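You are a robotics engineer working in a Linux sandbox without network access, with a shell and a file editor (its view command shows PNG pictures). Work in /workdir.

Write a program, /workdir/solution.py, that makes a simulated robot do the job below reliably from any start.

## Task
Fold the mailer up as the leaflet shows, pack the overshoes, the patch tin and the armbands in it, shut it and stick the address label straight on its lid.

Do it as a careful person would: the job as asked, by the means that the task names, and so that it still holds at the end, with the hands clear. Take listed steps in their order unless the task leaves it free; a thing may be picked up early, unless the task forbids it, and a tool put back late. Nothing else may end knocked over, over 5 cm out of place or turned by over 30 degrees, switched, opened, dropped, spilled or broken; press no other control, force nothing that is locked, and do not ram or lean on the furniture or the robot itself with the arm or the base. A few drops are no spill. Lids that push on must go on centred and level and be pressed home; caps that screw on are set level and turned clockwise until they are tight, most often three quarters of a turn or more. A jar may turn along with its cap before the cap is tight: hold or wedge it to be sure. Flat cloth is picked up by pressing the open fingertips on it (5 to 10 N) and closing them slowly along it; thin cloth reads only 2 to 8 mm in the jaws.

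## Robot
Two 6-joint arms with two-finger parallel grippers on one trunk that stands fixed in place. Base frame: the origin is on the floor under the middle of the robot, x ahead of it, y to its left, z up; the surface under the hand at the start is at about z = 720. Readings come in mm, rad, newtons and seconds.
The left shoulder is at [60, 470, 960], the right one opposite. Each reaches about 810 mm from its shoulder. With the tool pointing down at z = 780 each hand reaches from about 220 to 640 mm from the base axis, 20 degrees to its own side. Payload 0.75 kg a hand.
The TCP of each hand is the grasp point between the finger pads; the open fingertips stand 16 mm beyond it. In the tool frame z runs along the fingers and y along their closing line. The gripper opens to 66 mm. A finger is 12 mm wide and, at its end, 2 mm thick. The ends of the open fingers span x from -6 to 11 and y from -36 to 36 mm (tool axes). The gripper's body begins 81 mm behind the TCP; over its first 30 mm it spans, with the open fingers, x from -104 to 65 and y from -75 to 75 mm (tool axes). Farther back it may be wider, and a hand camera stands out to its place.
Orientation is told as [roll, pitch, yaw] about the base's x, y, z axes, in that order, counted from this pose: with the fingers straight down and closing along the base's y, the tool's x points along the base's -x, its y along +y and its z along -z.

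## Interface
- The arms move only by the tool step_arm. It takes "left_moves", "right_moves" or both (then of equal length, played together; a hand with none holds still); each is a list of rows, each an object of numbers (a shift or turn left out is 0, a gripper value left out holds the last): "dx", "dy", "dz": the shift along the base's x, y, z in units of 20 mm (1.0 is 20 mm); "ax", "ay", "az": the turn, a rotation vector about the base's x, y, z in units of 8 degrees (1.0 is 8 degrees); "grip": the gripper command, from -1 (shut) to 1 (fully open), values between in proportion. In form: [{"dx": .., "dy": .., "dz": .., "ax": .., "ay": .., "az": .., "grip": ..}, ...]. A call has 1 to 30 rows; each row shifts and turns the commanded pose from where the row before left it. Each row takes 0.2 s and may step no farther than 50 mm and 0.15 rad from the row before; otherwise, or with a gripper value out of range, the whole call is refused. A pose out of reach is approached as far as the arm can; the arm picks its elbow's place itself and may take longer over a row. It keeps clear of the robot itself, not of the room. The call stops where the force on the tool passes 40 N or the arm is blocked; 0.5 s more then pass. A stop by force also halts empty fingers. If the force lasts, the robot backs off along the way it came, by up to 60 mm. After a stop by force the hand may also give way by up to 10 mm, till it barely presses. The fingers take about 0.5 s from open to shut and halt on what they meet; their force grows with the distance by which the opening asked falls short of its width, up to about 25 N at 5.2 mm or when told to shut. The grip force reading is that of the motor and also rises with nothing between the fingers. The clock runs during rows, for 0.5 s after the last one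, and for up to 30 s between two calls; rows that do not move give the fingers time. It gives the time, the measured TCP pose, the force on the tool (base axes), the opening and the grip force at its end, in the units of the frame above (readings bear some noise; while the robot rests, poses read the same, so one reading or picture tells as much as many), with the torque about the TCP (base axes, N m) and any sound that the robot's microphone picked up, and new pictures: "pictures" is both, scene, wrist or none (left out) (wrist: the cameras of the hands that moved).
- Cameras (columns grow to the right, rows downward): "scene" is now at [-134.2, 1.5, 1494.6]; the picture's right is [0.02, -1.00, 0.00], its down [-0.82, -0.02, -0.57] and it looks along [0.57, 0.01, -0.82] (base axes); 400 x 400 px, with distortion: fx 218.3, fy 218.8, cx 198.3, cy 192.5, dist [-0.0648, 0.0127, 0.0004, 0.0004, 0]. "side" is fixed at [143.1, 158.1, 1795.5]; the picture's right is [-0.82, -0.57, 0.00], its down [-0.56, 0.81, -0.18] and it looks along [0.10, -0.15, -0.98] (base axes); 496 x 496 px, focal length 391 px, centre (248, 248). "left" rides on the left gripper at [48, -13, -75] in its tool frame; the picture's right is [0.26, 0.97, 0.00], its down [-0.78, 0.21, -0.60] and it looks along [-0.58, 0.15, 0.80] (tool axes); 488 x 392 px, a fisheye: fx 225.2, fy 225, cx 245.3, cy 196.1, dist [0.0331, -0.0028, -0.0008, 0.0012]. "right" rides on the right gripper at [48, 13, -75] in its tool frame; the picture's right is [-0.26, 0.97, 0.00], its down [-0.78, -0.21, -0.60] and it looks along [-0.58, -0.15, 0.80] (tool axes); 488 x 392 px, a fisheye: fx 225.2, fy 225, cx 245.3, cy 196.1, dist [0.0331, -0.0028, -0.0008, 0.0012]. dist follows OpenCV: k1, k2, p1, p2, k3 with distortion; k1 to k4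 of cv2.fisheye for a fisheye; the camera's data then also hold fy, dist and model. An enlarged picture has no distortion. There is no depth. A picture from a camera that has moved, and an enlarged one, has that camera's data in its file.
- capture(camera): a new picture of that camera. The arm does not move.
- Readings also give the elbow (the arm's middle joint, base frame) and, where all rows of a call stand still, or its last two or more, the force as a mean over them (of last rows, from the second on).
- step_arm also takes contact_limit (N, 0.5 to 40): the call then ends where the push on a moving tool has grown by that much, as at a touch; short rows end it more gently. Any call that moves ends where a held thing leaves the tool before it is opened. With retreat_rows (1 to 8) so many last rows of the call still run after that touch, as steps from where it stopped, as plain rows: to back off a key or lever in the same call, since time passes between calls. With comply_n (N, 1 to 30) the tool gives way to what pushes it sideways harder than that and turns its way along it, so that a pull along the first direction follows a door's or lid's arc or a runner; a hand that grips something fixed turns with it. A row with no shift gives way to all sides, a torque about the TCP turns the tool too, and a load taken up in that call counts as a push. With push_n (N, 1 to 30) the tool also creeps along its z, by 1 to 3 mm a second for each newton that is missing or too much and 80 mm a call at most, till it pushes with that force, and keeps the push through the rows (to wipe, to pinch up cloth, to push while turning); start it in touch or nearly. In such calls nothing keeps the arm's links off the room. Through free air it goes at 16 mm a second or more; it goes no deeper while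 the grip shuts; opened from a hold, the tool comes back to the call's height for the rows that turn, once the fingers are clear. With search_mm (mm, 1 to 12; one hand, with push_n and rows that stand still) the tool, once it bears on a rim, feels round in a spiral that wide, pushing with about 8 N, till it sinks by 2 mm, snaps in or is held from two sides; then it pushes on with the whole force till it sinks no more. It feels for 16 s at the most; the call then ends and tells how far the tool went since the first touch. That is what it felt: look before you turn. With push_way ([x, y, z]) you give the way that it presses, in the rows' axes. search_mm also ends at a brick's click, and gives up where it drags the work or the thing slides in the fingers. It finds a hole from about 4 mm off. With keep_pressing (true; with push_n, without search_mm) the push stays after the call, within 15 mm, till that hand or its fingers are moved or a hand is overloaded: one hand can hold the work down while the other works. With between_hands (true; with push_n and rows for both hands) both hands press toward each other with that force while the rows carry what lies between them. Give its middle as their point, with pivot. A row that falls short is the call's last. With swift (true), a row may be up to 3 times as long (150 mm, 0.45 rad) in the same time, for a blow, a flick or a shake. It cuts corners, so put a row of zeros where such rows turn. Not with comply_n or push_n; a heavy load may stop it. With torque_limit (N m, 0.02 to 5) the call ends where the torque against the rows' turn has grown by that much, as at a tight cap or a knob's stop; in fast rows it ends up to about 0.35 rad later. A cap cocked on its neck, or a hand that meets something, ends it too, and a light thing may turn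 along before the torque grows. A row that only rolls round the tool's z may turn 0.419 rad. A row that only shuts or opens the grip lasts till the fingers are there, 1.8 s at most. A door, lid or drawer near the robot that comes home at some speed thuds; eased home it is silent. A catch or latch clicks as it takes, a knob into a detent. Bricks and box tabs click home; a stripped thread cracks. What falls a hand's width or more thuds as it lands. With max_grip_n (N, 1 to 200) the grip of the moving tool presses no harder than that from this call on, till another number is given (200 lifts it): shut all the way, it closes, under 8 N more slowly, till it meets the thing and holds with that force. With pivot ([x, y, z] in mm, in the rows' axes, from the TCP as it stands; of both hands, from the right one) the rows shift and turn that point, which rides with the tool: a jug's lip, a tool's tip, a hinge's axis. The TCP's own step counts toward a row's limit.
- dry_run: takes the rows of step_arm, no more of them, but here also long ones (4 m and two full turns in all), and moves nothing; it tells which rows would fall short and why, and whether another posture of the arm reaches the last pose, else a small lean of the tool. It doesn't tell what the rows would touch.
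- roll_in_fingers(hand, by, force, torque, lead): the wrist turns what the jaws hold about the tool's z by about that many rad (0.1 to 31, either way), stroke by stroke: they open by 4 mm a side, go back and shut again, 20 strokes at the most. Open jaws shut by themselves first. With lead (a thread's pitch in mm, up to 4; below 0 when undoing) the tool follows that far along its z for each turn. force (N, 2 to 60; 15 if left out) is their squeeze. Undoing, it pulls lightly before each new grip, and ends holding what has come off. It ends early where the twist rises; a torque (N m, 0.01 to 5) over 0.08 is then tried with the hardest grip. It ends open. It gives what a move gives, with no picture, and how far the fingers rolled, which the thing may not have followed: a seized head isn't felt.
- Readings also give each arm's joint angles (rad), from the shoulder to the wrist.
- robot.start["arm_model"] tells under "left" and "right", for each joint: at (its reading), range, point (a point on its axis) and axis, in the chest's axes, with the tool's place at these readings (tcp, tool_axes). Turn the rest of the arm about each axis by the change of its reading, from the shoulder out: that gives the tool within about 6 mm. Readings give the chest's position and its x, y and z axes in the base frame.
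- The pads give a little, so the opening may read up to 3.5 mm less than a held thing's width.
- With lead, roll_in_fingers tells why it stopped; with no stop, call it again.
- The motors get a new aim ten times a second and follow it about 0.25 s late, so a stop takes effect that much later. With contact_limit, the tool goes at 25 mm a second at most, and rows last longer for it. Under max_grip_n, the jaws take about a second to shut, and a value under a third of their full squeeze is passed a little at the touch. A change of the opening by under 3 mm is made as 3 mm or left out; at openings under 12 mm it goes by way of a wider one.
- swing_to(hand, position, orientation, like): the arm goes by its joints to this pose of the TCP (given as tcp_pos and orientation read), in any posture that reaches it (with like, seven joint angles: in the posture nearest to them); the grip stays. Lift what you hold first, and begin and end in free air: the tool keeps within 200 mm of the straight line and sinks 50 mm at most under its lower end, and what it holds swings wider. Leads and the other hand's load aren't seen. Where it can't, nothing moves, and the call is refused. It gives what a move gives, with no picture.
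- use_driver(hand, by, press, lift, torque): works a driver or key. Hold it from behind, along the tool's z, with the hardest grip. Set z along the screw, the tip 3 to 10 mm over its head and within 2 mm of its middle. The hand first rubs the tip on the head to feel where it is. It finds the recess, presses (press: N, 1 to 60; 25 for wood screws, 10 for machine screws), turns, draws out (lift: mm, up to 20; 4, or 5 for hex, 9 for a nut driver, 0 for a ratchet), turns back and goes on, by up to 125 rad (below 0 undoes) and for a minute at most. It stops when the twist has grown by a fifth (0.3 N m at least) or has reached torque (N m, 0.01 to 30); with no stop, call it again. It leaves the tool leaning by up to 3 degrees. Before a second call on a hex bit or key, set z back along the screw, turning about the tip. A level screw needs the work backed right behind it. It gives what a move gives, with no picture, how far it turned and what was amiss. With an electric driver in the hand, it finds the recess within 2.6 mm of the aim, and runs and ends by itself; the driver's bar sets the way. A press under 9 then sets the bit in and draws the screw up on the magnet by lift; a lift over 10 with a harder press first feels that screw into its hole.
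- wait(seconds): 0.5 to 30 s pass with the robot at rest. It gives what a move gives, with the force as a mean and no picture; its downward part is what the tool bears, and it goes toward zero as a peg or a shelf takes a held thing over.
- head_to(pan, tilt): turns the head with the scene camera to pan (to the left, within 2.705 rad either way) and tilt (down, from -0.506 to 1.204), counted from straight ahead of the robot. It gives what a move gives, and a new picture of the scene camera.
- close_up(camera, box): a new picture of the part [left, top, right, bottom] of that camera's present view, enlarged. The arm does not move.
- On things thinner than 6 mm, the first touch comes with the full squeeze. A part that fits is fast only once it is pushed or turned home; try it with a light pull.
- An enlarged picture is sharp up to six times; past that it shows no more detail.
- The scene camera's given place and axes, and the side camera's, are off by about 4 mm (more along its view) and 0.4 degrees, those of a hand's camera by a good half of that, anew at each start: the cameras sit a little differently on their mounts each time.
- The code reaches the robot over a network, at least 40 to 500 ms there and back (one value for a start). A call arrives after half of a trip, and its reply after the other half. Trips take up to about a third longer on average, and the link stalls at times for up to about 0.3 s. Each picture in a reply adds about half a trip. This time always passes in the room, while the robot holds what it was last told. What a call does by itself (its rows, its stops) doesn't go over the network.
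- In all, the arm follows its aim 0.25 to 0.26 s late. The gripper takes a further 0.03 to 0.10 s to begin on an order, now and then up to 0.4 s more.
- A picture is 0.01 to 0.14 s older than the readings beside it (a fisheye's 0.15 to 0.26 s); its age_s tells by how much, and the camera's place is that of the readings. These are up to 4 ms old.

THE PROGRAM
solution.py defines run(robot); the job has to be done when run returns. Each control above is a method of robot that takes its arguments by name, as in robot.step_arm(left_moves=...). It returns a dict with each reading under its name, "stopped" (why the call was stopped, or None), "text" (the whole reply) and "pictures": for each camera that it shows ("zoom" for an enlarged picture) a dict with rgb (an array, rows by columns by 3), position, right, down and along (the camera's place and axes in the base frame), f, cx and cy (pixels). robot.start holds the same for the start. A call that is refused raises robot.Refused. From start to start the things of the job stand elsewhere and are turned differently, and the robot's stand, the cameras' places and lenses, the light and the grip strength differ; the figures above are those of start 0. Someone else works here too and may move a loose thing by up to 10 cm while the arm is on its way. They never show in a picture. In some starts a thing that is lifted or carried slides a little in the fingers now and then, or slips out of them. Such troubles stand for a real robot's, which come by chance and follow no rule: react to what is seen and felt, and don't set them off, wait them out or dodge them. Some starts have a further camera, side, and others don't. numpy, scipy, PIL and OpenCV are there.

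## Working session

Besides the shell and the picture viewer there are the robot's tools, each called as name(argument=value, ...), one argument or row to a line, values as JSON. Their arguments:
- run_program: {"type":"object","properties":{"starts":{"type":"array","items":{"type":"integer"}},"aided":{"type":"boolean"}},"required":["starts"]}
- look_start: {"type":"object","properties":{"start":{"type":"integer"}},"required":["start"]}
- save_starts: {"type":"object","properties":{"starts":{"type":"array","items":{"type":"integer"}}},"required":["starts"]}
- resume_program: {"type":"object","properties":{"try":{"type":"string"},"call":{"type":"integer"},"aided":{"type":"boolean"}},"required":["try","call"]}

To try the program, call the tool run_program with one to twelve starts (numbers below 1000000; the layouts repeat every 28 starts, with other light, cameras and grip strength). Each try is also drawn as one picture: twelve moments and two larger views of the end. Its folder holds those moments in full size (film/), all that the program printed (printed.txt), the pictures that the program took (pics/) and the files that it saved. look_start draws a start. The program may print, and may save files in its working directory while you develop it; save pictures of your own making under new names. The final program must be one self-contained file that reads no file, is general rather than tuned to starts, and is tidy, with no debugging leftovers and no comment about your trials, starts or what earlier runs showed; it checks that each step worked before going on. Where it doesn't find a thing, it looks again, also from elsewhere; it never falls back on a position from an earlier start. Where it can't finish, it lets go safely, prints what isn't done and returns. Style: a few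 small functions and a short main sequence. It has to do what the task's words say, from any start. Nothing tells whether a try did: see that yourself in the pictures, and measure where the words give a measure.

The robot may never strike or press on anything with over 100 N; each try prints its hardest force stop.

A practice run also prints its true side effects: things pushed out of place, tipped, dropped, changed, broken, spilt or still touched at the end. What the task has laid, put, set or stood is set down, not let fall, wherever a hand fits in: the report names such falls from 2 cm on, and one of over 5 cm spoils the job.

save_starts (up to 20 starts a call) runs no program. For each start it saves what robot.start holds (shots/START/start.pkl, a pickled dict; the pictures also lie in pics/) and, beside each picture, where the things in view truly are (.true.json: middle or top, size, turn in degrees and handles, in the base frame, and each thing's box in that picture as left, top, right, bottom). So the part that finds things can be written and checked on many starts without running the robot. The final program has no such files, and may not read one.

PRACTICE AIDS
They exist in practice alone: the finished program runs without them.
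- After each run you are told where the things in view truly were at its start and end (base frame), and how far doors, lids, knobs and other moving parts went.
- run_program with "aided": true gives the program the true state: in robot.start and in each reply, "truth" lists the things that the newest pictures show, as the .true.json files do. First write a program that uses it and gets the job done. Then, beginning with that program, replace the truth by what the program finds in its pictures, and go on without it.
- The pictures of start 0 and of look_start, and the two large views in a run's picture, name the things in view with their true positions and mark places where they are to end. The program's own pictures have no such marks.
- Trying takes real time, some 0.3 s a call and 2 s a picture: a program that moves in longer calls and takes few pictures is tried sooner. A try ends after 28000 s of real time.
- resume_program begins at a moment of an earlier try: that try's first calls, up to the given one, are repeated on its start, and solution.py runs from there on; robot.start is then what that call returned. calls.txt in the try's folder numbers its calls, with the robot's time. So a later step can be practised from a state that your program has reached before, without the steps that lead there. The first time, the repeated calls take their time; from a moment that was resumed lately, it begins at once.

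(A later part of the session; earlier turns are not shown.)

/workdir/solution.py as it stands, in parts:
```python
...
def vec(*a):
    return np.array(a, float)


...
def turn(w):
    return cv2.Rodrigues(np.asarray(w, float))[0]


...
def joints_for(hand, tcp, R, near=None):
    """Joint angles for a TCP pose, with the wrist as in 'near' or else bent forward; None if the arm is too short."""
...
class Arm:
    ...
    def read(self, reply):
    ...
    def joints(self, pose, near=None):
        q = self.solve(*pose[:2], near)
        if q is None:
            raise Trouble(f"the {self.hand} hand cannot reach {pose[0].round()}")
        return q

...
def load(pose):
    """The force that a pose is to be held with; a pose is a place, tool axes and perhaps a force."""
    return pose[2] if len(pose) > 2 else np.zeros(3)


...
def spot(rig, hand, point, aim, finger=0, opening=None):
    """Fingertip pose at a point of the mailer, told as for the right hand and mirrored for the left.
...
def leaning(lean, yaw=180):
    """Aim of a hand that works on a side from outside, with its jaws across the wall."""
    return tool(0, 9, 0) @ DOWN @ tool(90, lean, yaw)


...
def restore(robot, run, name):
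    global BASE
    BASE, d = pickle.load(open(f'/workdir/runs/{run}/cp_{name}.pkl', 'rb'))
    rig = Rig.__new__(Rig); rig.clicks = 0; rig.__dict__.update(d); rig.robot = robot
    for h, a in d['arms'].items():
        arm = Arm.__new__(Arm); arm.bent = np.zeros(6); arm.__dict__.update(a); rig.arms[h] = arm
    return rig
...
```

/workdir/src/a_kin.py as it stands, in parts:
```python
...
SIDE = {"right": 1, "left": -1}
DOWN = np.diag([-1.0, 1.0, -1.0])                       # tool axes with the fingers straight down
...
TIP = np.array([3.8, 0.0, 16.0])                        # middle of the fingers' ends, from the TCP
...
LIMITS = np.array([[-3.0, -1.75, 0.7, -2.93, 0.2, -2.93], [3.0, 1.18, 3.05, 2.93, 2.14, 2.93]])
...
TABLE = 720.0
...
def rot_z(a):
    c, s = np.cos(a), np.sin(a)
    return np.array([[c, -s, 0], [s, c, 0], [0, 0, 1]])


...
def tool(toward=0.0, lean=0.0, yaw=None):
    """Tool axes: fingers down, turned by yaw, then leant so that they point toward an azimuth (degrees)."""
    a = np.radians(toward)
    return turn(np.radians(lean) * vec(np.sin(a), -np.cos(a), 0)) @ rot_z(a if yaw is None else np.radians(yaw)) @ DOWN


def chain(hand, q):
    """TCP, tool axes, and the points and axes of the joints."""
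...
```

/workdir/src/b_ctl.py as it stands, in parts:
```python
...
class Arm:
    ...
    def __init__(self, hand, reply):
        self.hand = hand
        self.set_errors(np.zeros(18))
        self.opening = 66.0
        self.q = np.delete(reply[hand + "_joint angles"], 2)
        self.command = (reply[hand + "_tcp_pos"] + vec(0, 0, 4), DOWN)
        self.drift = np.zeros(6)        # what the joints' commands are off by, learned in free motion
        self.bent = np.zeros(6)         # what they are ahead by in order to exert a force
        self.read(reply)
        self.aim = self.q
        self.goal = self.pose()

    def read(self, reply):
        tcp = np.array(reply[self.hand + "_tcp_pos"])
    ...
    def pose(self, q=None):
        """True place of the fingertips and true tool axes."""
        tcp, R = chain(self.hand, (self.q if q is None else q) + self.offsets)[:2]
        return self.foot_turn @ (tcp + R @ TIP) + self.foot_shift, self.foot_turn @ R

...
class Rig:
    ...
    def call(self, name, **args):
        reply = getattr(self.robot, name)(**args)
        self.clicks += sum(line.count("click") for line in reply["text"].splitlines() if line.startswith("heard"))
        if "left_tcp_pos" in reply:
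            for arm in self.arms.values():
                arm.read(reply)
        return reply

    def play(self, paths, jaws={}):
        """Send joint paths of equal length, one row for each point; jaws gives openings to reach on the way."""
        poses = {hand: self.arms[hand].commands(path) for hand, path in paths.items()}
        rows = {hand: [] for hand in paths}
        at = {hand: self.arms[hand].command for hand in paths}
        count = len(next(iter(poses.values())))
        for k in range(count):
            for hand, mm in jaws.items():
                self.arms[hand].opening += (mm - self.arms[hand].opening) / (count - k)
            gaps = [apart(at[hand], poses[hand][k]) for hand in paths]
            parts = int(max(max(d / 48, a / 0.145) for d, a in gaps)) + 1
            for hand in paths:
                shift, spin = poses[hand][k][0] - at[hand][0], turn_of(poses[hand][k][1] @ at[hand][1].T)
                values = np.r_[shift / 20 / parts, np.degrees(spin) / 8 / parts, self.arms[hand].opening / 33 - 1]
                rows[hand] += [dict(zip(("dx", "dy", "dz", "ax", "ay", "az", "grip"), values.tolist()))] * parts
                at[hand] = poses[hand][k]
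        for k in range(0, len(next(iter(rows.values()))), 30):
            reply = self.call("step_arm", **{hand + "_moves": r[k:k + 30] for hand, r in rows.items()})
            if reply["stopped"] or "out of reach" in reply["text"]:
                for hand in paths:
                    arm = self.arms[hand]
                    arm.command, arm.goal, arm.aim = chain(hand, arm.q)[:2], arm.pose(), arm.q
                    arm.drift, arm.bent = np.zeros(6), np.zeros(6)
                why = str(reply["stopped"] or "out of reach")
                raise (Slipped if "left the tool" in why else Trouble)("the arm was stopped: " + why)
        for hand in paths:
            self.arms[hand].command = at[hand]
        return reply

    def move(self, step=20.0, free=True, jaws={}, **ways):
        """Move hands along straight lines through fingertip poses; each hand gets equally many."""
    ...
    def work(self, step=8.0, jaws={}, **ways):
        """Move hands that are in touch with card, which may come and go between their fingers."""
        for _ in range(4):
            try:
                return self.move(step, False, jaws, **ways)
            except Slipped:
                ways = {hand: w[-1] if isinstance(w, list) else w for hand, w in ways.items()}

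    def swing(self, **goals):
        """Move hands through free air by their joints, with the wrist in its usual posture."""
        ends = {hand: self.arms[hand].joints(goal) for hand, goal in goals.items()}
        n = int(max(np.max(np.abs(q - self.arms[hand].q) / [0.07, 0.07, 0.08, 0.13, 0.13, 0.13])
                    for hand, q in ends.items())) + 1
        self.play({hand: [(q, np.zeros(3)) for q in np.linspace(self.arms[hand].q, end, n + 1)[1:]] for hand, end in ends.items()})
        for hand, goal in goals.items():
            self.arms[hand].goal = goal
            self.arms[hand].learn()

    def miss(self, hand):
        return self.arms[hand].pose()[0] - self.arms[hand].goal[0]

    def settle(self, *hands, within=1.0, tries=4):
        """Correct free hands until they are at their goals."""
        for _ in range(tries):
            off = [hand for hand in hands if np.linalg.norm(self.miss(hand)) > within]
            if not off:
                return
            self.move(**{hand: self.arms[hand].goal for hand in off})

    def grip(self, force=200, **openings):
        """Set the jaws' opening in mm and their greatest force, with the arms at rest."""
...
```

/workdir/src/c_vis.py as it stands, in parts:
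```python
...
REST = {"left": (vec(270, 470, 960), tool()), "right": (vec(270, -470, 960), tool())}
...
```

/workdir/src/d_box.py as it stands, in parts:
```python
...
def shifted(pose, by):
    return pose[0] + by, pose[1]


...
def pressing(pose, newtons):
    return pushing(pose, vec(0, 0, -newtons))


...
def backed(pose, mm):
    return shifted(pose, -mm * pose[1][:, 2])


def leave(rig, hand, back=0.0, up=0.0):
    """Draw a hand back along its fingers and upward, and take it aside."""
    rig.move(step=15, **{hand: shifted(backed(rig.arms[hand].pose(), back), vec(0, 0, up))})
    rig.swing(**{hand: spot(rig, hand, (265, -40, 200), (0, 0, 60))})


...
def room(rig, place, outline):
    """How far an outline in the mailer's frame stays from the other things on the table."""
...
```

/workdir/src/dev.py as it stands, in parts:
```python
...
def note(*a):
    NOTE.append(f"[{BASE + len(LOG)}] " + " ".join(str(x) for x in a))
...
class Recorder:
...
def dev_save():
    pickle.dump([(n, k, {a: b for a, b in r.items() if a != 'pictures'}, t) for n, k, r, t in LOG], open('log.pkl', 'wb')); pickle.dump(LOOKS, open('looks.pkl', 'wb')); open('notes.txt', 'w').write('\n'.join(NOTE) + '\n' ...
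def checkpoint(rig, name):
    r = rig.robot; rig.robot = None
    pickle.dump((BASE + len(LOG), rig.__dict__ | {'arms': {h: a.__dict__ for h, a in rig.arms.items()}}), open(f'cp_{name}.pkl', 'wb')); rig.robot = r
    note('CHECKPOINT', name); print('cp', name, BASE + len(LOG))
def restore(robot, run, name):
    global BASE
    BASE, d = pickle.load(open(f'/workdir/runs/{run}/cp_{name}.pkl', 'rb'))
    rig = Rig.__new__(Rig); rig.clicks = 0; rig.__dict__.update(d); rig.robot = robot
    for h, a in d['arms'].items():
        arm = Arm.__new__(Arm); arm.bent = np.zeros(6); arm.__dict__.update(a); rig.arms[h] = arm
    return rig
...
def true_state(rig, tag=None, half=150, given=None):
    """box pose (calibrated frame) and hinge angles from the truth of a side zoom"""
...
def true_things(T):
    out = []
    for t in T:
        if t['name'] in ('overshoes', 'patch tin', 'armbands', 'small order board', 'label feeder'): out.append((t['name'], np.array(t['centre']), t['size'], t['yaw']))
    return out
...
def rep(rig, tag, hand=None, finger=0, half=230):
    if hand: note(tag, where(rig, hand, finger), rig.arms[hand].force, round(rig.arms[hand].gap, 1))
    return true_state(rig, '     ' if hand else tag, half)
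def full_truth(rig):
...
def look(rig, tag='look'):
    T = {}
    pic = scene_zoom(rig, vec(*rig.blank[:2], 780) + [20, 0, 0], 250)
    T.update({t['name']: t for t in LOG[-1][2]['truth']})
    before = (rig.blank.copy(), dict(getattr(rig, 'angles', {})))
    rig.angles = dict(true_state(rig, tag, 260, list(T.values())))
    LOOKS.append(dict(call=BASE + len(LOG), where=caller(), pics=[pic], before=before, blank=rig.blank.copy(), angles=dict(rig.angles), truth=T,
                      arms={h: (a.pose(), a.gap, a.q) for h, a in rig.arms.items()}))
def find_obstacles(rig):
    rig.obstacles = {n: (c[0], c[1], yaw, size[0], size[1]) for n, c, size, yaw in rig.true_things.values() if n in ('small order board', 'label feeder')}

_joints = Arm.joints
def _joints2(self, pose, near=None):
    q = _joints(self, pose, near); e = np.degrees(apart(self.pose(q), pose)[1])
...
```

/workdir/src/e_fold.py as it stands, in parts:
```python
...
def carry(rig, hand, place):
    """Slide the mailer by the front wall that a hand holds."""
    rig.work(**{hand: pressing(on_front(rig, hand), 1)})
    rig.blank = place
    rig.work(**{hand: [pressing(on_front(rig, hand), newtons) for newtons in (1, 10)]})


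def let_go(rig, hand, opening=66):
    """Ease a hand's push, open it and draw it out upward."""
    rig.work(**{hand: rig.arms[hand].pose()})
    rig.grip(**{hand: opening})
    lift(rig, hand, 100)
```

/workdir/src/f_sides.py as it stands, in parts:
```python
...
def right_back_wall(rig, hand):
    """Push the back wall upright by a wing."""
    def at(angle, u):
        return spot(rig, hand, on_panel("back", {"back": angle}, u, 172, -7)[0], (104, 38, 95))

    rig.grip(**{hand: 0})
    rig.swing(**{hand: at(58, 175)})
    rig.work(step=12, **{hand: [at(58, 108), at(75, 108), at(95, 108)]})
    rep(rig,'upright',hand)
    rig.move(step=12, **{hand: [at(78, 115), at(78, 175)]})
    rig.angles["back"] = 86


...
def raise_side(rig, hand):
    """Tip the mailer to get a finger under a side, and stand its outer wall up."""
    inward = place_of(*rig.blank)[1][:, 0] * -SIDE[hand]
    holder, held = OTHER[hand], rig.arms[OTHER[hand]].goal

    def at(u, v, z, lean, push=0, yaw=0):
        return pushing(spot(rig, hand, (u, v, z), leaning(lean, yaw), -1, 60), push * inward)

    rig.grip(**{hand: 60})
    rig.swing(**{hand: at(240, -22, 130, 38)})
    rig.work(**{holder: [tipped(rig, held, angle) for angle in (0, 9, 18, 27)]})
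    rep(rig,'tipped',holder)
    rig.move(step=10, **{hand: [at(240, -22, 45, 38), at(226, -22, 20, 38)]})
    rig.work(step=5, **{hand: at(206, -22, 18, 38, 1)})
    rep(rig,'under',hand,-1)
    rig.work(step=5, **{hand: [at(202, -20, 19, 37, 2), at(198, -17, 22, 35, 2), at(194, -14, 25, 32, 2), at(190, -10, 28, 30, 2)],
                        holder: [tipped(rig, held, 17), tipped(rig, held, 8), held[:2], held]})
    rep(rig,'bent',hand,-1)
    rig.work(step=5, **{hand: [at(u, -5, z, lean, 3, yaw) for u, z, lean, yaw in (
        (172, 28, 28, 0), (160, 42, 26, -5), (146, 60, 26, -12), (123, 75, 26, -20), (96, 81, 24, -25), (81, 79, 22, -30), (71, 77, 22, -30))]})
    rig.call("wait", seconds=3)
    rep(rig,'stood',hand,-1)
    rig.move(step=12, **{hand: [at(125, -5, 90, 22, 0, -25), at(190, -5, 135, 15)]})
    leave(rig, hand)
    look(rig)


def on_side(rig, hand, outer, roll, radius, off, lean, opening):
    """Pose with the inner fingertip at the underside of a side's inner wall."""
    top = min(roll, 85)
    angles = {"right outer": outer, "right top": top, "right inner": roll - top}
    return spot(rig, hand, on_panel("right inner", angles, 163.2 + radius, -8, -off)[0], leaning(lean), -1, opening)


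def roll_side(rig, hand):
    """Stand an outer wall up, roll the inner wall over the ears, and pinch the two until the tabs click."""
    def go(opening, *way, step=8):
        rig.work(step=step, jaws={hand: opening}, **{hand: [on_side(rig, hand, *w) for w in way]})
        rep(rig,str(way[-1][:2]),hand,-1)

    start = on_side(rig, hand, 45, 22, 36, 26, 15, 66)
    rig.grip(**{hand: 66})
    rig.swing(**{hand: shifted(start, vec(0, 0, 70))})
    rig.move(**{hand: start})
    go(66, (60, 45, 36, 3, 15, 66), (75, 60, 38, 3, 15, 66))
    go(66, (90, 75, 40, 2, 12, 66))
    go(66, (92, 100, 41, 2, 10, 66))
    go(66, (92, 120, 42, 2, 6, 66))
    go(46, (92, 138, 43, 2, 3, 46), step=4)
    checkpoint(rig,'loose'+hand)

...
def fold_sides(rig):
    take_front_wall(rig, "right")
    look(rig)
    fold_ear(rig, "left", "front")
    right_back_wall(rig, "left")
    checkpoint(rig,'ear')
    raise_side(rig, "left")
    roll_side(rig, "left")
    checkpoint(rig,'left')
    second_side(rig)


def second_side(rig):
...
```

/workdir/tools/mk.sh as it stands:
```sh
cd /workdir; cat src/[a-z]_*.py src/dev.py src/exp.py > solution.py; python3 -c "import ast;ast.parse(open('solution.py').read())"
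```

View /workdir/runs/078_start9/film.png

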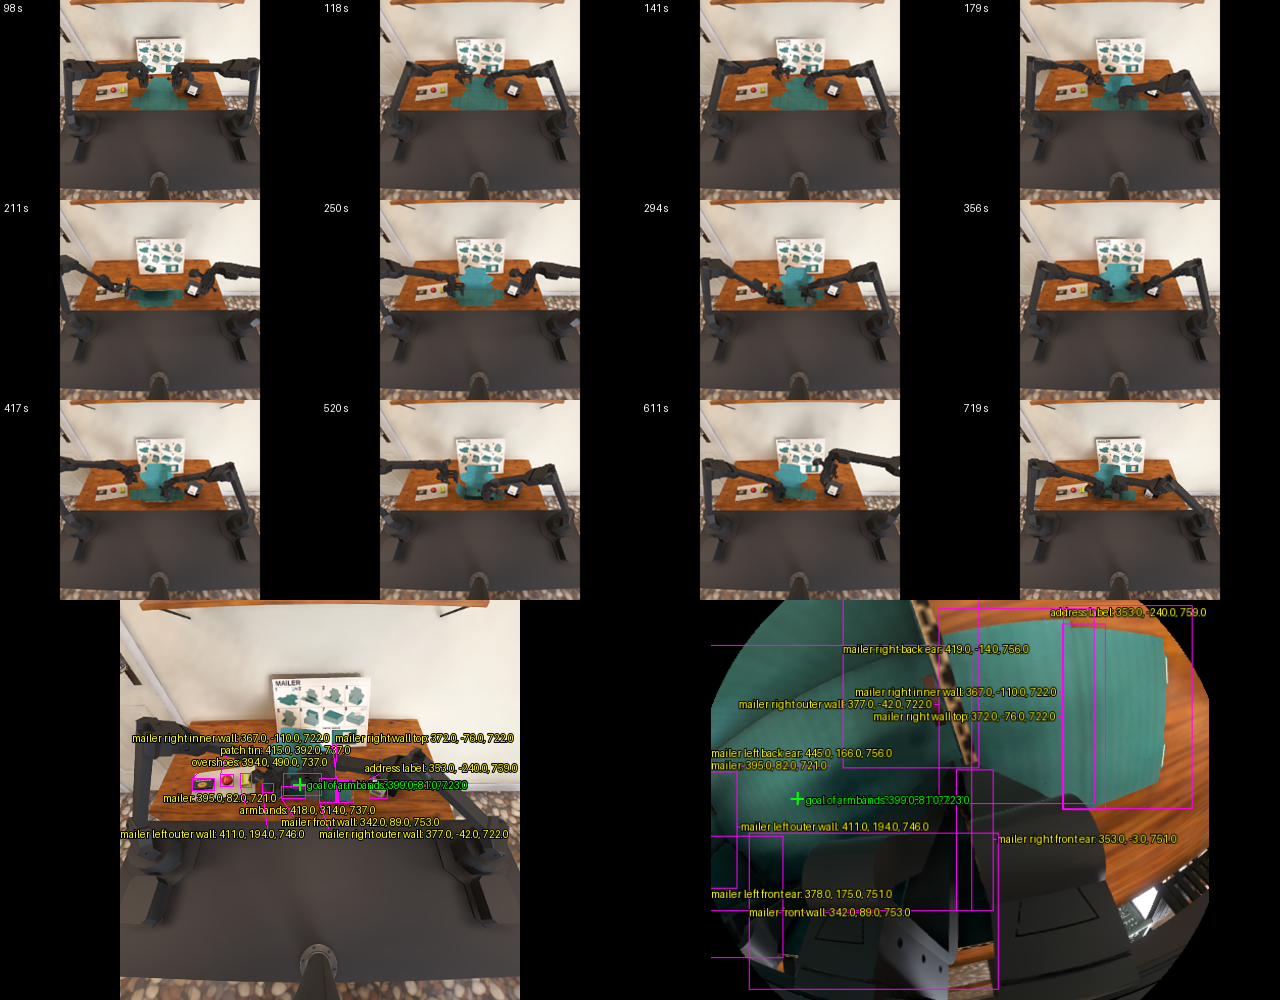

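```bash
cd /workdir && cat > /tmp/q4.py <<'E'
CHECK=False
exec(open('/workdir/solution.py').read())
np.set_printoptions(precision=3)
rig=restore(None,'078_start9','ear2'); L=pickle.load(open('/workdir/runs/078_start9/log.pkl','rb'))
a=rig.arms['right']; print('drift',a.drift,'q',a.q, rig.blank, rig.true_off)
g=spot(rig,'right',(240,-22,130),leaning(38,0),-1,60); print('want',a.joints(g))
cmd=a.command
for n in range(400,412):
    name,kw,r,t=L[n-315]
    for row in kw.get('right_moves',[]):
        cmd=(cmd[0]+20*vec(*[row.get(k,0) for k in ('dx','dy','dz')]), turn(np.radians(8)*vec(*[row.get(k,0) for k in ('ax','ay','az')]))@cmd[1])
    if 'right_moves' in kw: print(n,'cmd',joints_for('right',*cmd),'is',np.delete(r['right_joint angles'],2), cmd[0]-r['right_tcp_pos'], [l for l in r['text'].split('\n') if not l.startswith(('left','right','time','chest','head','truth'))])
E
python3 /tmp/q4.py
```

```text
drift [-0.016 -0.027  0.119  0.078 -0.118 -0.069] q [ 0.88   0.554  1.461  0.192  1.05  -2.116] [393.047  81.87  -97.782] [-2.862  1.954  0.453]
want [ 0.661  0.143  2.197  1.19   0.401 -0.158]
400 cmd [ 0.86   0.503  1.582  0.291  0.92  -2.209] is [ 0.88   0.545  1.459  0.188  1.047 -2.115] [-8.048 -4.284 -9.097] []
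401 cmd [ 0.656  0.122  2.28   1.21   0.319 -0.346] is [ 0.625  0.136  2.171  0.993  0.461 -0.148] [ -9.882 -10.769 -17.299] []
402 cmd [ 0.642  0.097  2.326  1.272  0.279 -0.224] is [ 0.609  0.105  2.225  1.044  0.41  -0.017] [-10.386 -11.038 -18.23 ] []
405 cmd [ 0.66   0.516  2.239  2.097  0.263 -1.137] is [ 0.63   0.45   2.199  1.597  0.316 -0.649] [ -3.894  -9.396 -28.828] []
406 cmd [ 0.716  0.57   2.154  2.087  0.261 -1.089] is [ 0.677  0.51   2.114  1.616  0.309 -0.642] [ -8.685  -5.753 -28.522] []
408 cmd [ 0.774  0.578  1.993  1.192  0.187 -0.14 ] is [0.738 0.538 1.944 0.991 0.3   0.038] [ -9.235  -5.902 -25.452] []
410 cmd [0.937 0.751 1.386 0.318 0.607 1.414] is [0.909 0.737 1.333 0.387 0.665 1.34 ] [-10.808  -5.694 -24.464] []
411 cmd [0.943 0.772 1.35  0.313 0.621 1.424] is [0.916 0.757 1.304 0.379 0.672 1.356] [-10.214  -4.905 -23.362] []
```

```bash
cd /workdir && python3 - <<'E'
import pickle,glob,collections,re
seen=collections.Counter()
for f in sorted(glob.glob('runs/*/log.pkl')):
    try: L=pickle.load(open(f,'rb'))
    except Exception: continue
    for name,kw,r,t in L:
        for l in r['text'].split('\n'):
            if not l.startswith(('left_','right_','time','chest','head p','truth','taken','left joints','right joints','stops so')): seen[re.sub(r'-?\d+(\.\d+)?','N',l)[:420]]+=1
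for k,v in seen.most_common(25): print(v,k)
E
```

```text
1242 N times; it has an f, cx and cy of its own
10 stopped in row N (right hand): the force on the tool passed its limit at N N (the readings are from after the stop); the commanded pose is now the measured one
10 stopped in row N (left hand): the held thing left the tool; the commanded pose is now the measured one
4 left hand out of reach, approached as far as the arm can: row N (row N: the arm would meet the robot's body; short by N mm and N rad)
4 stopped in row N (left hand): the force on the tool passed its limit at N N (the readings are from after the stop); the commanded pose is now the measured one
2 right hand out of reach, approached as far as the arm can: row N (row N: joint N at its end (N is at the shoulder); short by N mm and N rad)
2 right hand out of reach, approached as far as the arm can: row N (row N: joint N, N at its end (N is at the shoulder); short by N mm and N rad)
2 left hand out of reach, approached as far as the arm can: row N (row N: joint N at its end (N is at the shoulder); short by N mm and N rad)
2 heard: click, click
1 stopped in row N (left hand): the force on the tool passed its limit at N N (the readings are from after the stop) (hand on the other arm); the commanded pose is now the measured one
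1 right hand out of reach, approached as far as the arm can: row N (row N: the arm can't take that pose from this posture; short by N mm and N rad)
1 right hand out of reach, approached as far as the arm can: row N (row N: the arm would meet the robot's body; short by N mm and N rad)
1 stopped in row N (right hand): the force on the tool passed its limit at N N (the readings are from after the stop) (hand on the other arm); the commanded pose is now the measured one
```

```bash
cd /workdir && python3 - <<'E'
s=open('src/b_ctl.py').read()
s=s.replace('''                for hand in paths:
                    arm = self.arms[hand]
                    arm.command, arm.goal, arm.aim = chain(hand, arm.q)[:2], arm.pose(), arm.q
''','''                for hand in SIDE if reply["stopped"] else paths:
                    arm = self.arms[hand]
                    arm.command, arm.goal, arm.aim = chain(hand, arm.q)[:2], arm.pose(), arm.q
''')
s=s.replace('''        for _ in range(4):
            try:
                return self.move(step, False, jaws, **ways)
            except Slipped:
                ways = {hand: w[-1] if isinstance(w, list) else w for hand, w in ways.items()}
''','''        ends = {hand: arm.goal for hand, arm in self.arms.items()}
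        ends.update({hand: w[-1] if isinstance(w, list) else w for hand, w in ways.items()})
        for _ in range(4):
            try:
                return self.move(step, False, jaws, **ways)
            except Slipped:
                ways = ends
''')
open('src/b_ctl.py','w').write(s)
s=open('src/dev.py').read()
s=s.replace("""    return true_state(rig, '     ' if hand else tag, half)""","""    keep = rig.blank; A = true_state(rig, '     ' if hand else tag, half); rig.blank = keep
    return A""")
s=s.replace("""    rig.obstacles = {n: (c[0], c[1], yaw, size[0], size[1]) for n, c, size, yaw in rig.true_things.values() if n in ('small order board', 'label feeder')}
""","""    rig.obstacles = {n: (c[0], c[1], yaw, size[0], size[1]) for n, c, size, yaw in rig.true_things.values() if n in ('small order board', 'label feeder')}
    x, y, yaw = rig.obstacles['label feeder'][:3]; c = vec(x, y, 795) - 43 * rot_z(np.radians(yaw))[:, 1]
    rig.obstacles['label'] = (c[0], c[1], yaw, 60, 80); rig.true_things['label'] = ('label', c, [60, 80, 2], yaw)
""")
open('src/dev.py','w').write(s)
s=open('src/f_sides.py').read()
s=s.replace('''    right_back_wall(rig, "left")
    checkpoint(rig,'ear')
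    raise_side(rig, "left")
''','''    checkpoint(rig,'ear')
    raise_side(rig, "left")
    right_back_wall(rig, "left")
''')
s=s.replace("(123, 75, 26, -20), (96, 81, 24, -25), (81, 79, 22, -30), (71, 77, 22, -30))]})","(123, 76, 26, -20), (98, 84, 24, -25), (82, 85, 22, -30), (73, 83, 22, -30))]})")
s=s.replace('''    leave(rig, hand)
    look(rig)


def on_side''','''

def on_side''')
s=s.replace('''    rig.move(step=12, **{hand: [at(78, 115), at(78, 175)]})
    rig.angles["back"] = 86
''','''    rig.move(step=12, **{hand: [at(78, 115), shifted(at(70, 175), vec(0, 0, 30))]})
    rig.angles["back"] = 86
''')
s=s.replace('''    rig.grip(**{hand: 0})
    rig.swing(**{hand: at(58, 175)})
''','''    rig.grip(**{hand: 0})
    rig.swing(**{hand: shifted(at(58, 175), vec(0, 0, 30))})
''')
s=s.replace('''    rig.grip(**{hand: 66})
    rig.swing(**{hand: shifted(start, vec(0, 0, 70))})''','''    leave(rig, hand)
    look(rig)
    rig.grip(**{hand: 66})
    rig.swing(**{hand: shifted(start, vec(0, 0, 70))})''')
s=s.replace('''    raise_side(rig, "left")
    right_back_wall''','''    raise_side(rig, "left")
    leave(rig, "left")
    right_back_wall''')
open('src/f_sides.py','w').write(s)
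E
cat > src/exp.py <<'E'
def run(robot):
    robot=Recorder(robot)
    try:
        rig=restore(robot,'077_start9','ear'); look(rig); find_obstacles(rig)
        raise_side(rig, "left"); leave(rig,'left'); right_back_wall(rig,'left'); roll_side(rig, "left"); checkpoint(rig,'left'); second_side(rig)
    except Exception: print(traceback.format_exc()[-400:])
    finally: dev_save()
E
sh tools/mk.sh
```

```text
(no output)
```

resume_program(
  try="077_start9",
  call=314,
  aided=true,
)

```text
start 9: the program ran to its end; ended at 714 s after 127 calls; force stops 0; side effects: mailer is still touched; mailer front is still touched; picture: runs/079_start9/film.png
truly, at the start (base frame, mm): mailer middle [333.0, 29.0, 721.0], turned -91.0 degrees; overshoes middle [394.0, 490.0, 737.0], turned 93.0 degrees; mailer inside top [337.0, 29.0, 723.0], turned -91.0 degrees; patch tin middle [415.0, 392.0, 737.0], turned 9.0 degrees; armbands middle [418.0, 314.0, 737.0], turned 14.0 degrees; address label middle [368.0, -263.0, 795.0], turned -118.0 degrees; mailer front wall middle [247.0, 30.0, 721.0], turned to 0.0 degrees (shut 90.0, open 0.0); mailer right front ear middle [247.0, -83.0, 721.0], turned to -0.0 degrees (shut 90.0, open 0.0); small order board middle [408.0, 406.0, 724.0], turned 9.0 degrees; mailer right outer wall middle [331.0, -96.0, 721.0], turned to -0.0 degrees (shut 90.0, open 0.0); mailer back wall middle [418.0, 29.0, 721.0], turned to -0.0 degrees (shut 90.0, open 0.0); mailer left front ear middle [250.0, 144.0, 721.0], turned to -0.0 degrees (shut 90.0, open 0.0); mailer left outer wall middle [334.0, 154.0, 721.0], turned to -0.0 degrees (shut 90.0, open 0.0); mailer right wall top middle [331.0, -130.0, 721.0], turned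 to 0.0 degrees (shut 90.0, open 0.0); mailer right back ear middle [416.0, -85.0, 721.0], turned to 0.0 degrees (shut 90.0, open 0.0); mailer left wall top middle [334.0, 189.0, 721.0], turned to 0.0 degrees (shut 90.0, open 0.0)
truly, at the end (base frame, mm): mailer middle [391.0, 46.0, 722.0], turned -102.0 degrees; overshoes middle [394.0, 490.0, 737.0], turned 93.0 degrees; mailer inside top [395.0, 45.0, 723.0], turned -102.0 degrees; patch tin middle [415.0, 392.0, 737.0], turned 9.0 degrees; armbands middle [418.0, 314.0, 737.0], turned 14.0 degrees; address label middle [368.0, -263.0, 795.0], turned -118.0 degrees; mailer front wall middle [338.0, 57.0, 753.0], turned to 90.1 degrees (shut 90.0, open 0.0); mailer left front ear middle [380.0, 141.0, 752.0], turned to 89.5 degrees (shut 90.0, open 0.0); mailer left inner wall middle [409.0, 131.0, 755.0], turned to 97.7 degrees (shut 90.0, open 0.0); mailer left outer wall middle [410.0, 138.0, 753.0], turned to 89.6 degrees (shut 90.0, open 0.0); mailer left wall top middle [410.0, 134.0, 785.0], turned to 81.6 degrees (shut 90.0, open 0.0); mailer left back ear middle [440.0, 128.0, 752.0], turned to 89.5 degrees (shut 90.0, open 0.0); mailer back wall middle [444.0, 35.0, 753.0], turned to 89.4 degrees (shut 90.0, open 0.0); mailer right front ear middle [343.0, -36.0, 752.0], turned to 89.9 degrees (shut 90.0, open 0.0); mailer right inner wall middle [373.0, -38.0, 754.0], turned to 95.1 degrees (shut 90.0, open 0.0); mailer right outer wall middle [371.0, -45.0, 753.0], turned to 89.6 degrees (shut 90.0, open 0.0)
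truly, parts that move: mailer front wall turns from 90 (shut) to 0 (open) degrees: 0 at the start, 0 to 91.2 on the way, 90.1 at the end; mailer right front ear turns from 90 (shut) to 0 (open) degrees: -0 at the start, -0 to 165.8 on the way, 89.9 at the end; mailer right outer wall turns from 90 (shut) to 0 (open) degrees: -0 at the start, -0 to 91.1 on the way, 89.6 at the end; mailer back wall turns from 90 (shut) to 0 (open) degrees: -0 at the start, -0 to 89.4 on the way, 89.4 at the end; mailer left front ear turns from 90 (shut) to 0 (open) degrees: -0 at the start, -0 to 134.3 on the way, 89.5 at the end; mailer left outer wall turns from 90 (shut) to 0 (open) degrees: -0 at the start, -0 to 93.7 on the way, 89.6 at the end; mailer right wall top turns from 90 (shut) to 0 (open) degrees: 0 at the start, 0 to 99 on the way, 84.2 at the end; mailer right back ear turns from 90 (shut) to 0 (open) degrees: 0 at the start, 0 to 112.7 on the way, 89.5 at the end
cp looseleft 352
cp left 367
cp ear2 392
cp looseright 422
cp right 441
```

```bash
cd /workdir && sh tools/last.sh 'leant|rail-lid|rail-. fish'
```

```text
runs/079_start9
[315] look Lbaea=90 Lfrea=93 Lliwi=3 Rbaea=86 bawa=86 frwa=84 @378,22,721,-92
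[318] tipped [37.9 -39.6 52.2] [-15.6 -15.5 4.8] 3.5 | bawa=78 @386,23,746,-93 tilt 26
[321] under [206.3 -22.1 17.6] [-8.4 6.6 5.6] 60.0 | Louwa=2
[323] bent [190.5 -10.6 27.8] [-1.8 3. -6.8] 60.3 | Linwa=9 Louwa=16 Lwato=10 Rouwa=2 Rwato=2 @381,20,721,-92
[327] stood [78.3 -6.2 79.1] [-9.4 13.2 4.1] 60.6 | Lbaea=106 Lfrea=134 Louwa=94 Lwato=28
[334] upright [107.2 53. 117.4] [16.3 -5.7 -5.2] 0.0 | Lbaea=90 Linwa=1 Lliwi=6 Louwa=51 Lwato=13 li=3
[339] look Lfrea=93 Rinwa=2 bawa=86 li=1 Lliwi~ Lbaea~ Louwa~ Lwato~
[343] (75, 60) [80.7 -6.3 94.3] [-10.3 12. 2. ] 65.8 | Lbaea=91 Linwa=6 Lliwi=3 Louwa=90 Lwato=22
[345] (90, 75) [48.6 -5.5 77.5] [-8.6 12.6 3.8] 65.8 | Lbaea=97 Lfrea=95 Linwa=10 Lwato=66
[347] (92, 100) [41.6 -5.6 59.2] [-9.4 12.2 4.5] 65.8 | Lwato=88
[349] (92, 120) [44.5 -5.4 46.8] [-8.5 12.2 5. ] 66.1 | Linwa=26
[351] (92, 138) [50.9 -5.8 34.8] [-7. 10.5 4.4] 46.1 | Lbaea=90 Lfrea=89 Linwa=41 Louwa=88 Lwato=92
[352] CHECKPOINT looseleft
[353] 38 [57.3 -6.2 16.5] [-7.5 13.9 6.1] 37.1 | Lfrea=91 Linwa=59
[354] CLEAR work:278<roll_side:1090 {'L rail-L inner': 0}
[355] TEXT ['stopped in row 2 (left hand): the held thing left the tool; the commanded p']
[356] 26 [69.2 -5.4 15.1] [10.1 -9.3 0.7] 24.6 | Linwa=72 Louwa=90
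[357] CLEAR work:278<roll_side:1090 {'L rail-L inner': 0}
[358] 17 [75.6 -5.4 15. ] [7.2 -9.5 10.4] 18.3 | Lfrea=89 Linwa=93 Lwato=77
[359] CLEAR work:278<roll_side:1090 {'L rail-L inner': 0}
[360] TEXT ['heard: click, click', 'stopped in row 2 (left hand): the held thing left the tool; the commanded p']
[360] CLEAR work:278<roll_side:1090 {'L rail-L inner': 2}
[361] 9 [85.8 -9.4 10.1] [-5.6 7.3 5.7] 9.3 | Linwa=99 Lwato=82 bawa=88 frwa=87 @379,21,721,-92
[362] CLEAR work:278<roll_side:1100 {'L rail-L inner': 2}
[367] look Lwato~ Lbaea~
[367] CHECKPOINT left
[370] look @389,47,722,-104
[382] taken [35.1 -54.4 3.8] [-7.4 3.6 11.6] 2.0 | Lbaea=90 Lliwi=3 Lwato=82 frwa=89 @388,45,721,-103
[384] look Rbaea~
[387] CLEAR work:278<fold_ear:953 {'R fish-R wing': 6}
[389] front ear [56.4 -29.4 28.2] [-6.4 -11.5 3.2] 0.0 | Rbaea=86 Rfrea=166
[392] look Rfrea=98
[392] CHECKPOINT ear2
[395] tipped [32.1 -37.1 48.2] [-15. 10.9 4.8] 2.0 | frwa=91 @398,38,744,-102 tilt 24
[398] under [216.8 -26.4 13.5] [-8. -8.7 6.3] 60.6 | 
[400] bent [195.3 -17.5 22.7] [-9.4 -10.2 6.7] 60.6 | Rinwa=8 Rouwa=13 Rwato=9 @390,47,722,-102
[404] stood [78.7 -19.5 71.5] [-13.8 -28.6 10.4] 62.9 | Rbaea=113 Rfrea=113 Rinwa=-6 Rouwa=91 Rwato=46 @392,52,721,-102
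[409] look Lliwi=2 Rfrea=98 Rbaea~ Rinwa~ Rwato~ Rouwa~
[413] (75, 60) [78.5 -4.9 93.2] [-9.2 -13.8 2.5] 65.8 | Rbaea=90 Rinwa=2 Rouwa=90 Rwato=29
[415] (90, 75) [47.8 -4.9 75.7] [-9.6 -17. 2.6] 65.8 | Rinwa=10 Rwato=69
[417] (92, 100) [41.2 -6.4 55.9] [-10.4 -16.5 4.1] 66.1 | Rwato=94
[419] (92, 120) [44.3 -7.7 43.7] [-9.6 -16. 4.6] 66.1 | Rinwa=20 Rwato=99 @390,51,721,-102
[421] (92, 138) [51.1 -9.7 31.8] [-10.8 -15.6 5.6] 46.1 | Rfrea=95 Rinwa=36
[422] CHECKPOINT looseright
[423] 38 [54.9 -10.2 12.8] [-12. -19.3 7.3] 38.0 | Rfrea=93 Rinwa=53
[425] 26 [65.7 -9.7 10.3] [10.3 16.4 -0.5] 27.0 | Rfrea=89 Rinwa=65 Rwato=96
[426] CLEAR work:278<roll_side:1090 {'R fish-R inner': 0, 'R rail-R inner': 0}
[427] TEXT ['stopped in row 2 (right hand): the held thing left the tool; the commanded ']
[428] 17 [77.8 -9.7 7.8] [-2. -4.7 4. ] 17.1 | Rinwa=109 Rwato=69 @390,49,722,-102
[429] CLEAR work:278<roll_side:1090 {'R fish-R inner': 0, 'R rail-R inner': 0}
[430] 9 [86.1 -9. 5.4] [6.2 11.4 2.3] 8.7 | Rinwa=102 Rwato=78
[432] CLEAR work:278<roll_side:1096 {'R rail-R inner': 0, 'R fish-R inner': 3}
[434] TEXT ['heard: click, click']
[435] rolled [88.2 -6.5 9.4] [-15.6 -28.8 8.5] 9.3 | Rinwa=96 Rwato=84 @391,47,722,-102
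[437] CLEAR roll_side:1101<second_side:1130 {'R rail-R inner': 3}
[441] look Rwato~ Rbaea~
[441] CHECKPOINT right
```

```bash
cd /workdir && cat > /tmp/q4.py <<'E'
CHECK=False
exec(open('/workdir/solution.py').read())
np.set_printoptions(precision=3)
for run,cp in (('077_start9','ear'),('079_start9','looseleft'),('079_start9','left'),('079_start9','ear2'),('079_start9','looseright'),('079_start9','right')):
    rig=restore(None,run,cp); print(cp,*[a.drift for a in rig.arms.values()])
rig=restore(None,'079_start9','ear2'); L=pickle.load(open('/workdir/runs/079_start9/log.pkl','rb'))
a=rig.arms['right']
cmd=a.command
for n in range(393,408):
    name,kw,r,t=L[n-315]
    for row in kw.get('right_moves',[]):
        cmd=(cmd[0]+20*vec(*[row.get(k,0) for k in ('dx','dy','dz')]), turn(np.radians(8)*vec(*[row.get(k,0) for k in ('ax','ay','az')]))@cmd[1])
    if 'right_moves' in kw: q=np.delete(r['right_joint angles'],2); print(n,len(kw['right_moves']),'is',q,'cmd-is',joints_for('right',*cmd)-q, (cmd[0]-r['right_tcp_pos']).round(1))
E
python3 /tmp/q4.py
```

```text
ear [-0.002 -0.004  0.001  0.015 -0.014 -0.011] [ 0.    -0.03   0.005  0.    -0.004  0.001]
looseleft [-0.002 -0.004  0.001  0.015 -0.014 -0.011] [ 0.004 -0.017  0.003 -0.006 -0.019  0.009]
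left [0. 0. 0. 0. 0. 0.] [-0.018 -0.018  0.03   0.023 -0.031 -0.026]
ear2 [-0.009 -0.022  0.037  0.045 -0.043 -0.038] [ 0.01  -0.016  0.027 -0.01  -0.055  0.009]
looseright [-0.017 -0.004  0.02   0.069 -0.042 -0.062] [ 0.01  -0.016  0.027 -0.01  -0.055  0.009]
right [-0.022 -0.032  0.046  0.021 -0.027 -0.024] [0. 0. 0. 0. 0. 0.]
393 2 is [ 0.873  0.431  1.674  0.234  0.92  -2.086] cmd-is [-0.013 -0.041  0.031  0.041 -0.038 -0.036] [ 2.   1.3 12.6]
394 30 is [ 0.646  0.012  2.36   1.213  0.328 -0.122] cmd-is [ 0.012 -0.024  0.044  0.133 -0.05  -0.116] [-2.5 -5.1  0.2]
397 12 is [ 0.698  0.403  2.365  2.354  0.333 -1.297] cmd-is [ 0.018  0.03   0.007  0.194  0.025 -0.174] [ 0.8  0.2 -8.2]
398 5 is [ 0.745  0.447  2.295  2.414  0.326 -1.319] cmd-is [ 0.014  0.032 -0.     0.15   0.015 -0.132] [ 0.9  0.7 -9.5]
400 15 is [ 0.773  0.457  2.129  1.4    0.213 -0.258] cmd-is [ 0.016  0.02   0.003  0.183 -0.028 -0.179] [ 0.2  2.4 -7. ]
402 30 is [0.895 0.613 1.534 0.278 0.641 1.463] cmd-is [ 0.021  0.008 -0.    -0.028 -0.04   0.065] [-2.1  9.1 -2.4]
403 1 is [0.895 0.623 1.513 0.267 0.653 1.468] cmd-is [ 0.025  0.011 -0.001 -0.02  -0.044  0.066] [-3.4 10.9 -2.9]
406 12 is [0.846 0.305 1.845 0.218 0.742 0.972] cmd-is [ 0.011 -0.04   0.039 -0.034 -0.038  0.03 ] [-2.  -3.   7.5]
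407 2 is [0.846 0.309 1.843 0.314 0.75  0.881] cmd-is [ 0.013 -0.001  0.02  -0.024 -0.043  0.027] [-0.3  0.8 -5.1]
```

```bash
cd /workdir
python3 - <<'E'
s=open('src/b_ctl.py').read()
s=s.replace('''        self.aim = self.q
        self.goal = self.pose()
''','''        self.aim = self.q
        self.goal = self.pose()
        self.sure = True                # whether the commanded pose is known exactly
''')
s=s.replace('''                    arm.drift, arm.bent = np.zeros(6), np.zeros(6)
''','''                    arm.drift, arm.bent, arm.sure = np.zeros(6), np.zeros(6), False
''')
s=s.replace('''        ends = {hand: self.arms[hand].joints(goal) for hand, goal in goals.items()}
        n = int''','''        for hand in goals:
            self.pin_command(hand)
        ends = {hand: self.arms[hand].joints(goal) for hand, goal in goals.items()}
        n = int''')
s=s.replace('''    def swing(self, **goals):''','''    def pin_command(self, hand):
        """A stop leaves the commanded pose known only roughly; give it anew."""
        arm = self.arms[hand]
        if not arm.sure:
            tcp, R = chain(hand, arm.q)[:2]
            self.call("swing_to", hand=hand, position=(tcp + [0, 0, 4]).tolist(),
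                      orientation=Rotation.from_matrix(R @ DOWN).as_euler("xyz").tolist(), like=np.insert(arm.q, 2, 0).tolist())
            arm.command, arm.drift, arm.sure = (tcp + [0, 0, 4], R), np.zeros(6), True

    def swing(self, **goals):''')
open('src/b_ctl.py','w').write(s)
s=open('src/dev.py').read()
s=s.replace("arm.bent = np.zeros(6); arm.__dict__","arm.bent = np.zeros(6); arm.sure = False; arm.__dict__")
s+='''
def find_good(rig, name):
    t = {t['name']: t for t in rig.call('close_up', camera='scene', box=[0, 50, 250, 300])['truth']}[name]
    note(name, t['centre'], t['yaw'], t['tilt'])
    return vec(*t['centre'][:2], t['yaw']) + rig.true_off
'''
open('src/dev.py','w').write(s)
E
cat > src/g_pack.py <<'E'
# ---------------------------------------------------------------- the goods

GOODS = {"overshoes": (85, 48, 17), "patch tin": (48, 48, 16), "armbands": (60, 36, 16)}
BOARD = TABLE + 9


def over_good(place, azimuth, z):
    """Pose of a hand whose jaws close across an azimuth, leant as the standing lid asks for."""
    return vec(*place[:2], z), tool(azimuth, 11, azimuth + 180)


def best_azimuth(rig, name, place):
    """The way round a thing that leaves the left wrist most room."""
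    def worth(azimuth):
        p, R = over_good(place, azimuth, BOARD + 4)
        q = joints_for("left", p - R @ TIP, R)
        camera = p + R @ vec(-112, 0, -125)
        return -9 if q is None else min(0.6, (q - LIMITS[0])[3:].min(), (LIMITS[1] - q)[3:].min(), (camera[0] - 205) / 100) - 0.05 * q[5]
    return max(place[2] + np.arange(0, 360, 30 if name == "patch tin" else 180), key=worth)


def pack(rig, name, floor):
    """Lay a thing in the middle of the mailer, on what lies there at this height."""
    width = GOODS[name][1]
    place = find_good(rig, name)
    azimuth = best_azimuth(rig, name, place)
    rig.grip(left=66)
    rig.swing(left=over_good(place, azimuth, BOARD + 110))
    rig.move(left=over_good(place, azimuth, BOARD + 35))
    rig.settle("left", within=2)
    rig.move(step=8, left=over_good(place, azimuth, BOARD + 4))
    rig.grip(left=0)
    note('grasp', azimuth, rig.miss('left'), rig.arms['left'].gap, rig.arms['left'].drift * 100)
    rig.move(step=10, left=over_good(place, azimuth, BOARD + 110))

    def inside(z):
        return spot(rig, "left", (0, 0, z), (0, 11, 180))

    rig.swing(left=shifted(backed(inside(110), 20), vec(0, 0, 0)))
    rig.move(step=10, left=[inside(90), inside(floor + 16)])
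    rig.work(step=4, left=pressing(inside(floor + 4), 3))
    rep(rig,'laid','left')
    rig.work(left=rig.arms["left"].pose())
    rig.grip(left=width + 12)
    rig.move(step=10, left=backed(rig.arms["left"].goal, 110))
E
cat > src/exp.py <<'E'
def run(robot):
    robot=Recorder(robot)
    try:
        rig=restore(robot,'079_start9','right'); look(rig); find_obstacles(rig)
        carry(rig,'left',vec(385,60,-90)); let_go(rig,'left',30); leave(rig,'left'); rig.swing(right=REST['right']); look(rig); checkpoint(rig,'tray')
        floor=3
        for name,size in GOODS.items():
            pack(rig,name,floor); floor+=size[2]
        leave(rig,'left'); look(rig); checkpoint(rig,'packed')
        note([a.drift*100 for a in rig.arms.values()])
    except Exception: print(traceback.format_exc()[-400:])
    finally: dev_save()
E
sh tools/mk.sh
```

```text
(no output)
```

resume_program(
  try="079_start9",
  call=441,
  aided=true,
)

```text
start 9: the program ran to its end; ended at 834 s after 60 calls; force stops 0; side effects: none; picture: runs/080_start9/film.png
truly, at the start (base frame, mm): mailer middle [333.0, 29.0, 721.0], turned -91.0 degrees; overshoes middle [394.0, 490.0, 737.0], turned 93.0 degrees; mailer inside top [337.0, 29.0, 723.0], turned -91.0 degrees; patch tin middle [415.0, 392.0, 737.0], turned 9.0 degrees; armbands middle [418.0, 314.0, 737.0], turned 14.0 degrees; address label middle [368.0, -263.0, 795.0], turned -118.0 degrees; mailer front wall middle [247.0, 30.0, 721.0], turned to 0.0 degrees (shut 90.0, open 0.0); mailer right front ear middle [247.0, -83.0, 721.0], turned to -0.0 degrees (shut 90.0, open 0.0); small order board middle [408.0, 406.0, 724.0], turned 9.0 degrees; mailer right outer wall middle [331.0, -96.0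, 721.0], turned to -0.0 degrees (shut 90.0, open 0.0); mailer back wall middle [418.0, 29.0, 721.0], turned to -0.0 degrees (shut 90.0, open 0.0); mailer left front ear middle [250.0, 144.0, 721.0], turned to -0.0 degrees (shut 90.0, open 0.0); mailer left outer wall middle [334.0, 154.0, 721.0], turned to -0.0 degrees (shut 90.0, open 0.0); mailer right wall top middle [331.0, -130.0, 721.0], turned to 0.0 degrees (shut 90.0, open 0.0); mailer right back ear middle [416.0, -85.0, 721.0], turned to 0.0 degrees (shut 90.0, open 0.0); mailer left wall top middle [334.0, 189.0, 721.0], turned to 0.0 degrees (shut 90.0, open 0.0)
truly, at the end (base frame, mm): mailer middle [296.0, -116.0, 721.0], turned -80.0 degrees; overshoes middle [394.0, 45.0, 728.0], turned 0.0 degrees; mailer inside top [300.0, -115.0, 723.0], turned -80.0 degrees; patch tin middle [394.0, 46.0, 745.0], turned -120.0 degrees; armbands middle [392.0, 53.0, 761.0], turned 179.0 degrees; address label middle [368.0, -263.0, 795.0], turned -118.0 degrees; small order board middle [408.0, 406.0, 724.0], turned 9.0 degrees; mailer right lid wing middle [364.0, -211.0, 837.0], turned to 0.2 degrees (shut 90.0, open 0.0); label feeder middle [406.0, -284.0, 757.0], turned -118.0 degrees; mailer right wall top middle [312.0, -205.0, 785.0], turned to 84.2 degrees (shut 90.0, open 0.0); mailer left lid wing middle [327.0, -4.0, 837.0], turned to 2.9 degrees (shut 90.0, open 0.0); mailer right outer wall middle [312.0, -208.0, 753.0], turned to 89.6 degrees (shut 90.0, open 0.0); mailer right inner wall middle [311.0, -201.0, 754.0], turned to 95.1 degrees (shut 90.0, open 0.0); mailer tuck flap middle [343.0, -108.0, 917.0], turned to 0.1 degrees (shut 90.0, open 0.0); mailer left wall top middle [281.0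, -27.0, 785.0], turned to 81.7 degrees (shut 90.0, open 0.0); mailer left back ear middle [310.0, -22.0, 751.0], turned to 89.5 degrees (shut 90.0, open 0.0)
truly, parts that move: mailer front wall turns from 90 (shut) to 0 (open) degrees: 0 at the start, 0 to 91.2 on the way, 90.1 at the end; mailer right front ear turns from 90 (shut) to 0 (open) degrees: -0 at the start, -0 to 165.8 on the way, 89.8 at the end; mailer right outer wall turns from 90 (shut) to 0 (open) degrees: -0 at the start, -0 to 91.1 on the way, 89.6 at the end; mailer back wall turns from 90 (shut) to 0 (open) degrees: -0 at the start, -0 to 91 on the way, 91 at the end; mailer left front ear turns from 90 (shut) to 0 (open) degrees: -0 at the start, -0 to 134.3 on the way, 89.5 at the end; mailer left outer wall turns from 90 (shut) to 0 (open) degrees: -0 at the start, -0 to 93.7 on the way, 89.6 at the end; mailer right wall top turns from 90 (shut) to 0 (open) degrees: 0 at the start, 0 to 99 on the way, 84.2 at the end; mailer right back ear turns from 90 (shut) to 0 (open) degrees: 0 at the start, 0 to 112.7 on the way, 89.5 at the end
cp tray 453
cp packed 501
```

```bash
cd /workdir && sh tools/last.sh 'leant'
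```

```text
runs/080_start9
[442] look Lbaea=90 Lfrea=90 Linwa=98 Louwa=90 Lwato=82 Rfrea=90 Rinwa=95 Rouwa=90 bawa=89 frwa=90 @391,46,722,-102
[453] look Lliwi=2 frwa~ bawa~ Rfrea~ Rinwa~ Rouwa~ @389,49,721,-91
[453] CHECKPOINT tray
[454] overshoes [394.0, 490.0, 737.0] 93.0 0
[460] grasp 93.45329902007329 [3. -1.3 -0.8] 47.0 [-0.1 -2. -1.2 -0.5 -0.2 0.6]
[461] CLEAR pack:1182 swing {'L finger-L wing': 0, 'L rail-flap': 0, 'L finger-flap': 2, 'L fish-flap': 0}
[464] laid [0.8 -0.9 3.2] [-3.7 5.1 5. ] 47.0 | bawa=91 frwa=90 li=2 @300,-116,721,-82
[469] patch tin [415.0, 392.0, 737.0] 9.0 0
[470] CLEAR pack:1171 swing {'L finger-lid': 0, 'L rail-flap': 1, 'L finger-flap': 2, 'L finger-L wing': 0}
[474] grasp 129.4532990200733 [2.8 0. 1. ] 46.1 [0.2 -1.8 -0.2 -0.2 -0.7 0.8]
[475] CLEAR pack:1182 swing {'L rail-flap': 0, 'L finger-L wing': 0, 'L finger-flap': 6, 'L fish-flap': 0}
[478] laid [0.4 0.1 22.5] [-1.3 1.5 6.6] 46.1 | @296,-116,721,-80
[483] armbands [418.0, 314.0, 737.0] 14.0 0
[484] CLEAR pack:1171 swing {'L fish-flap': 0, 'L finger-flap': 0, 'L finger-lid': 0, 'L rail-flap': 1, 'L finger-L wing': 0, 'L d405-flap': 0}
[489] grasp 194.4532990200733 [1.1 -1. -2.8] 34.8 [0.1 -2. -0.6 -0.3 -0.7 0.5]
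[490] CLEAR pack:1182 swing {'L d405-flap': 0, 'L finger-L wing': 1, 'L rail-flap': 0, 'L finger-flap': 2, 'L finger-lid': 5, 'L fish-flap': 0}
[494] laid [2.8 -0.7 36.7] [2.2 -4.1 3.6] 34.8 | 
[501] look Rbaea=90 Rfrea=90 Rinwa=95 Rouwa=90 Rwato=84 Lfrea~ Linwa~ Louwa~ Lwato~ Lbaea~ bawa~ frwa~
[501] CHECKPOINT packed
[501] [array([-0.2, -0. , -0.6, -0.1, -0.2, 0.4]), array([0.5, -1.5, -0.2, -0.3, -0.8, 0.9])]
```

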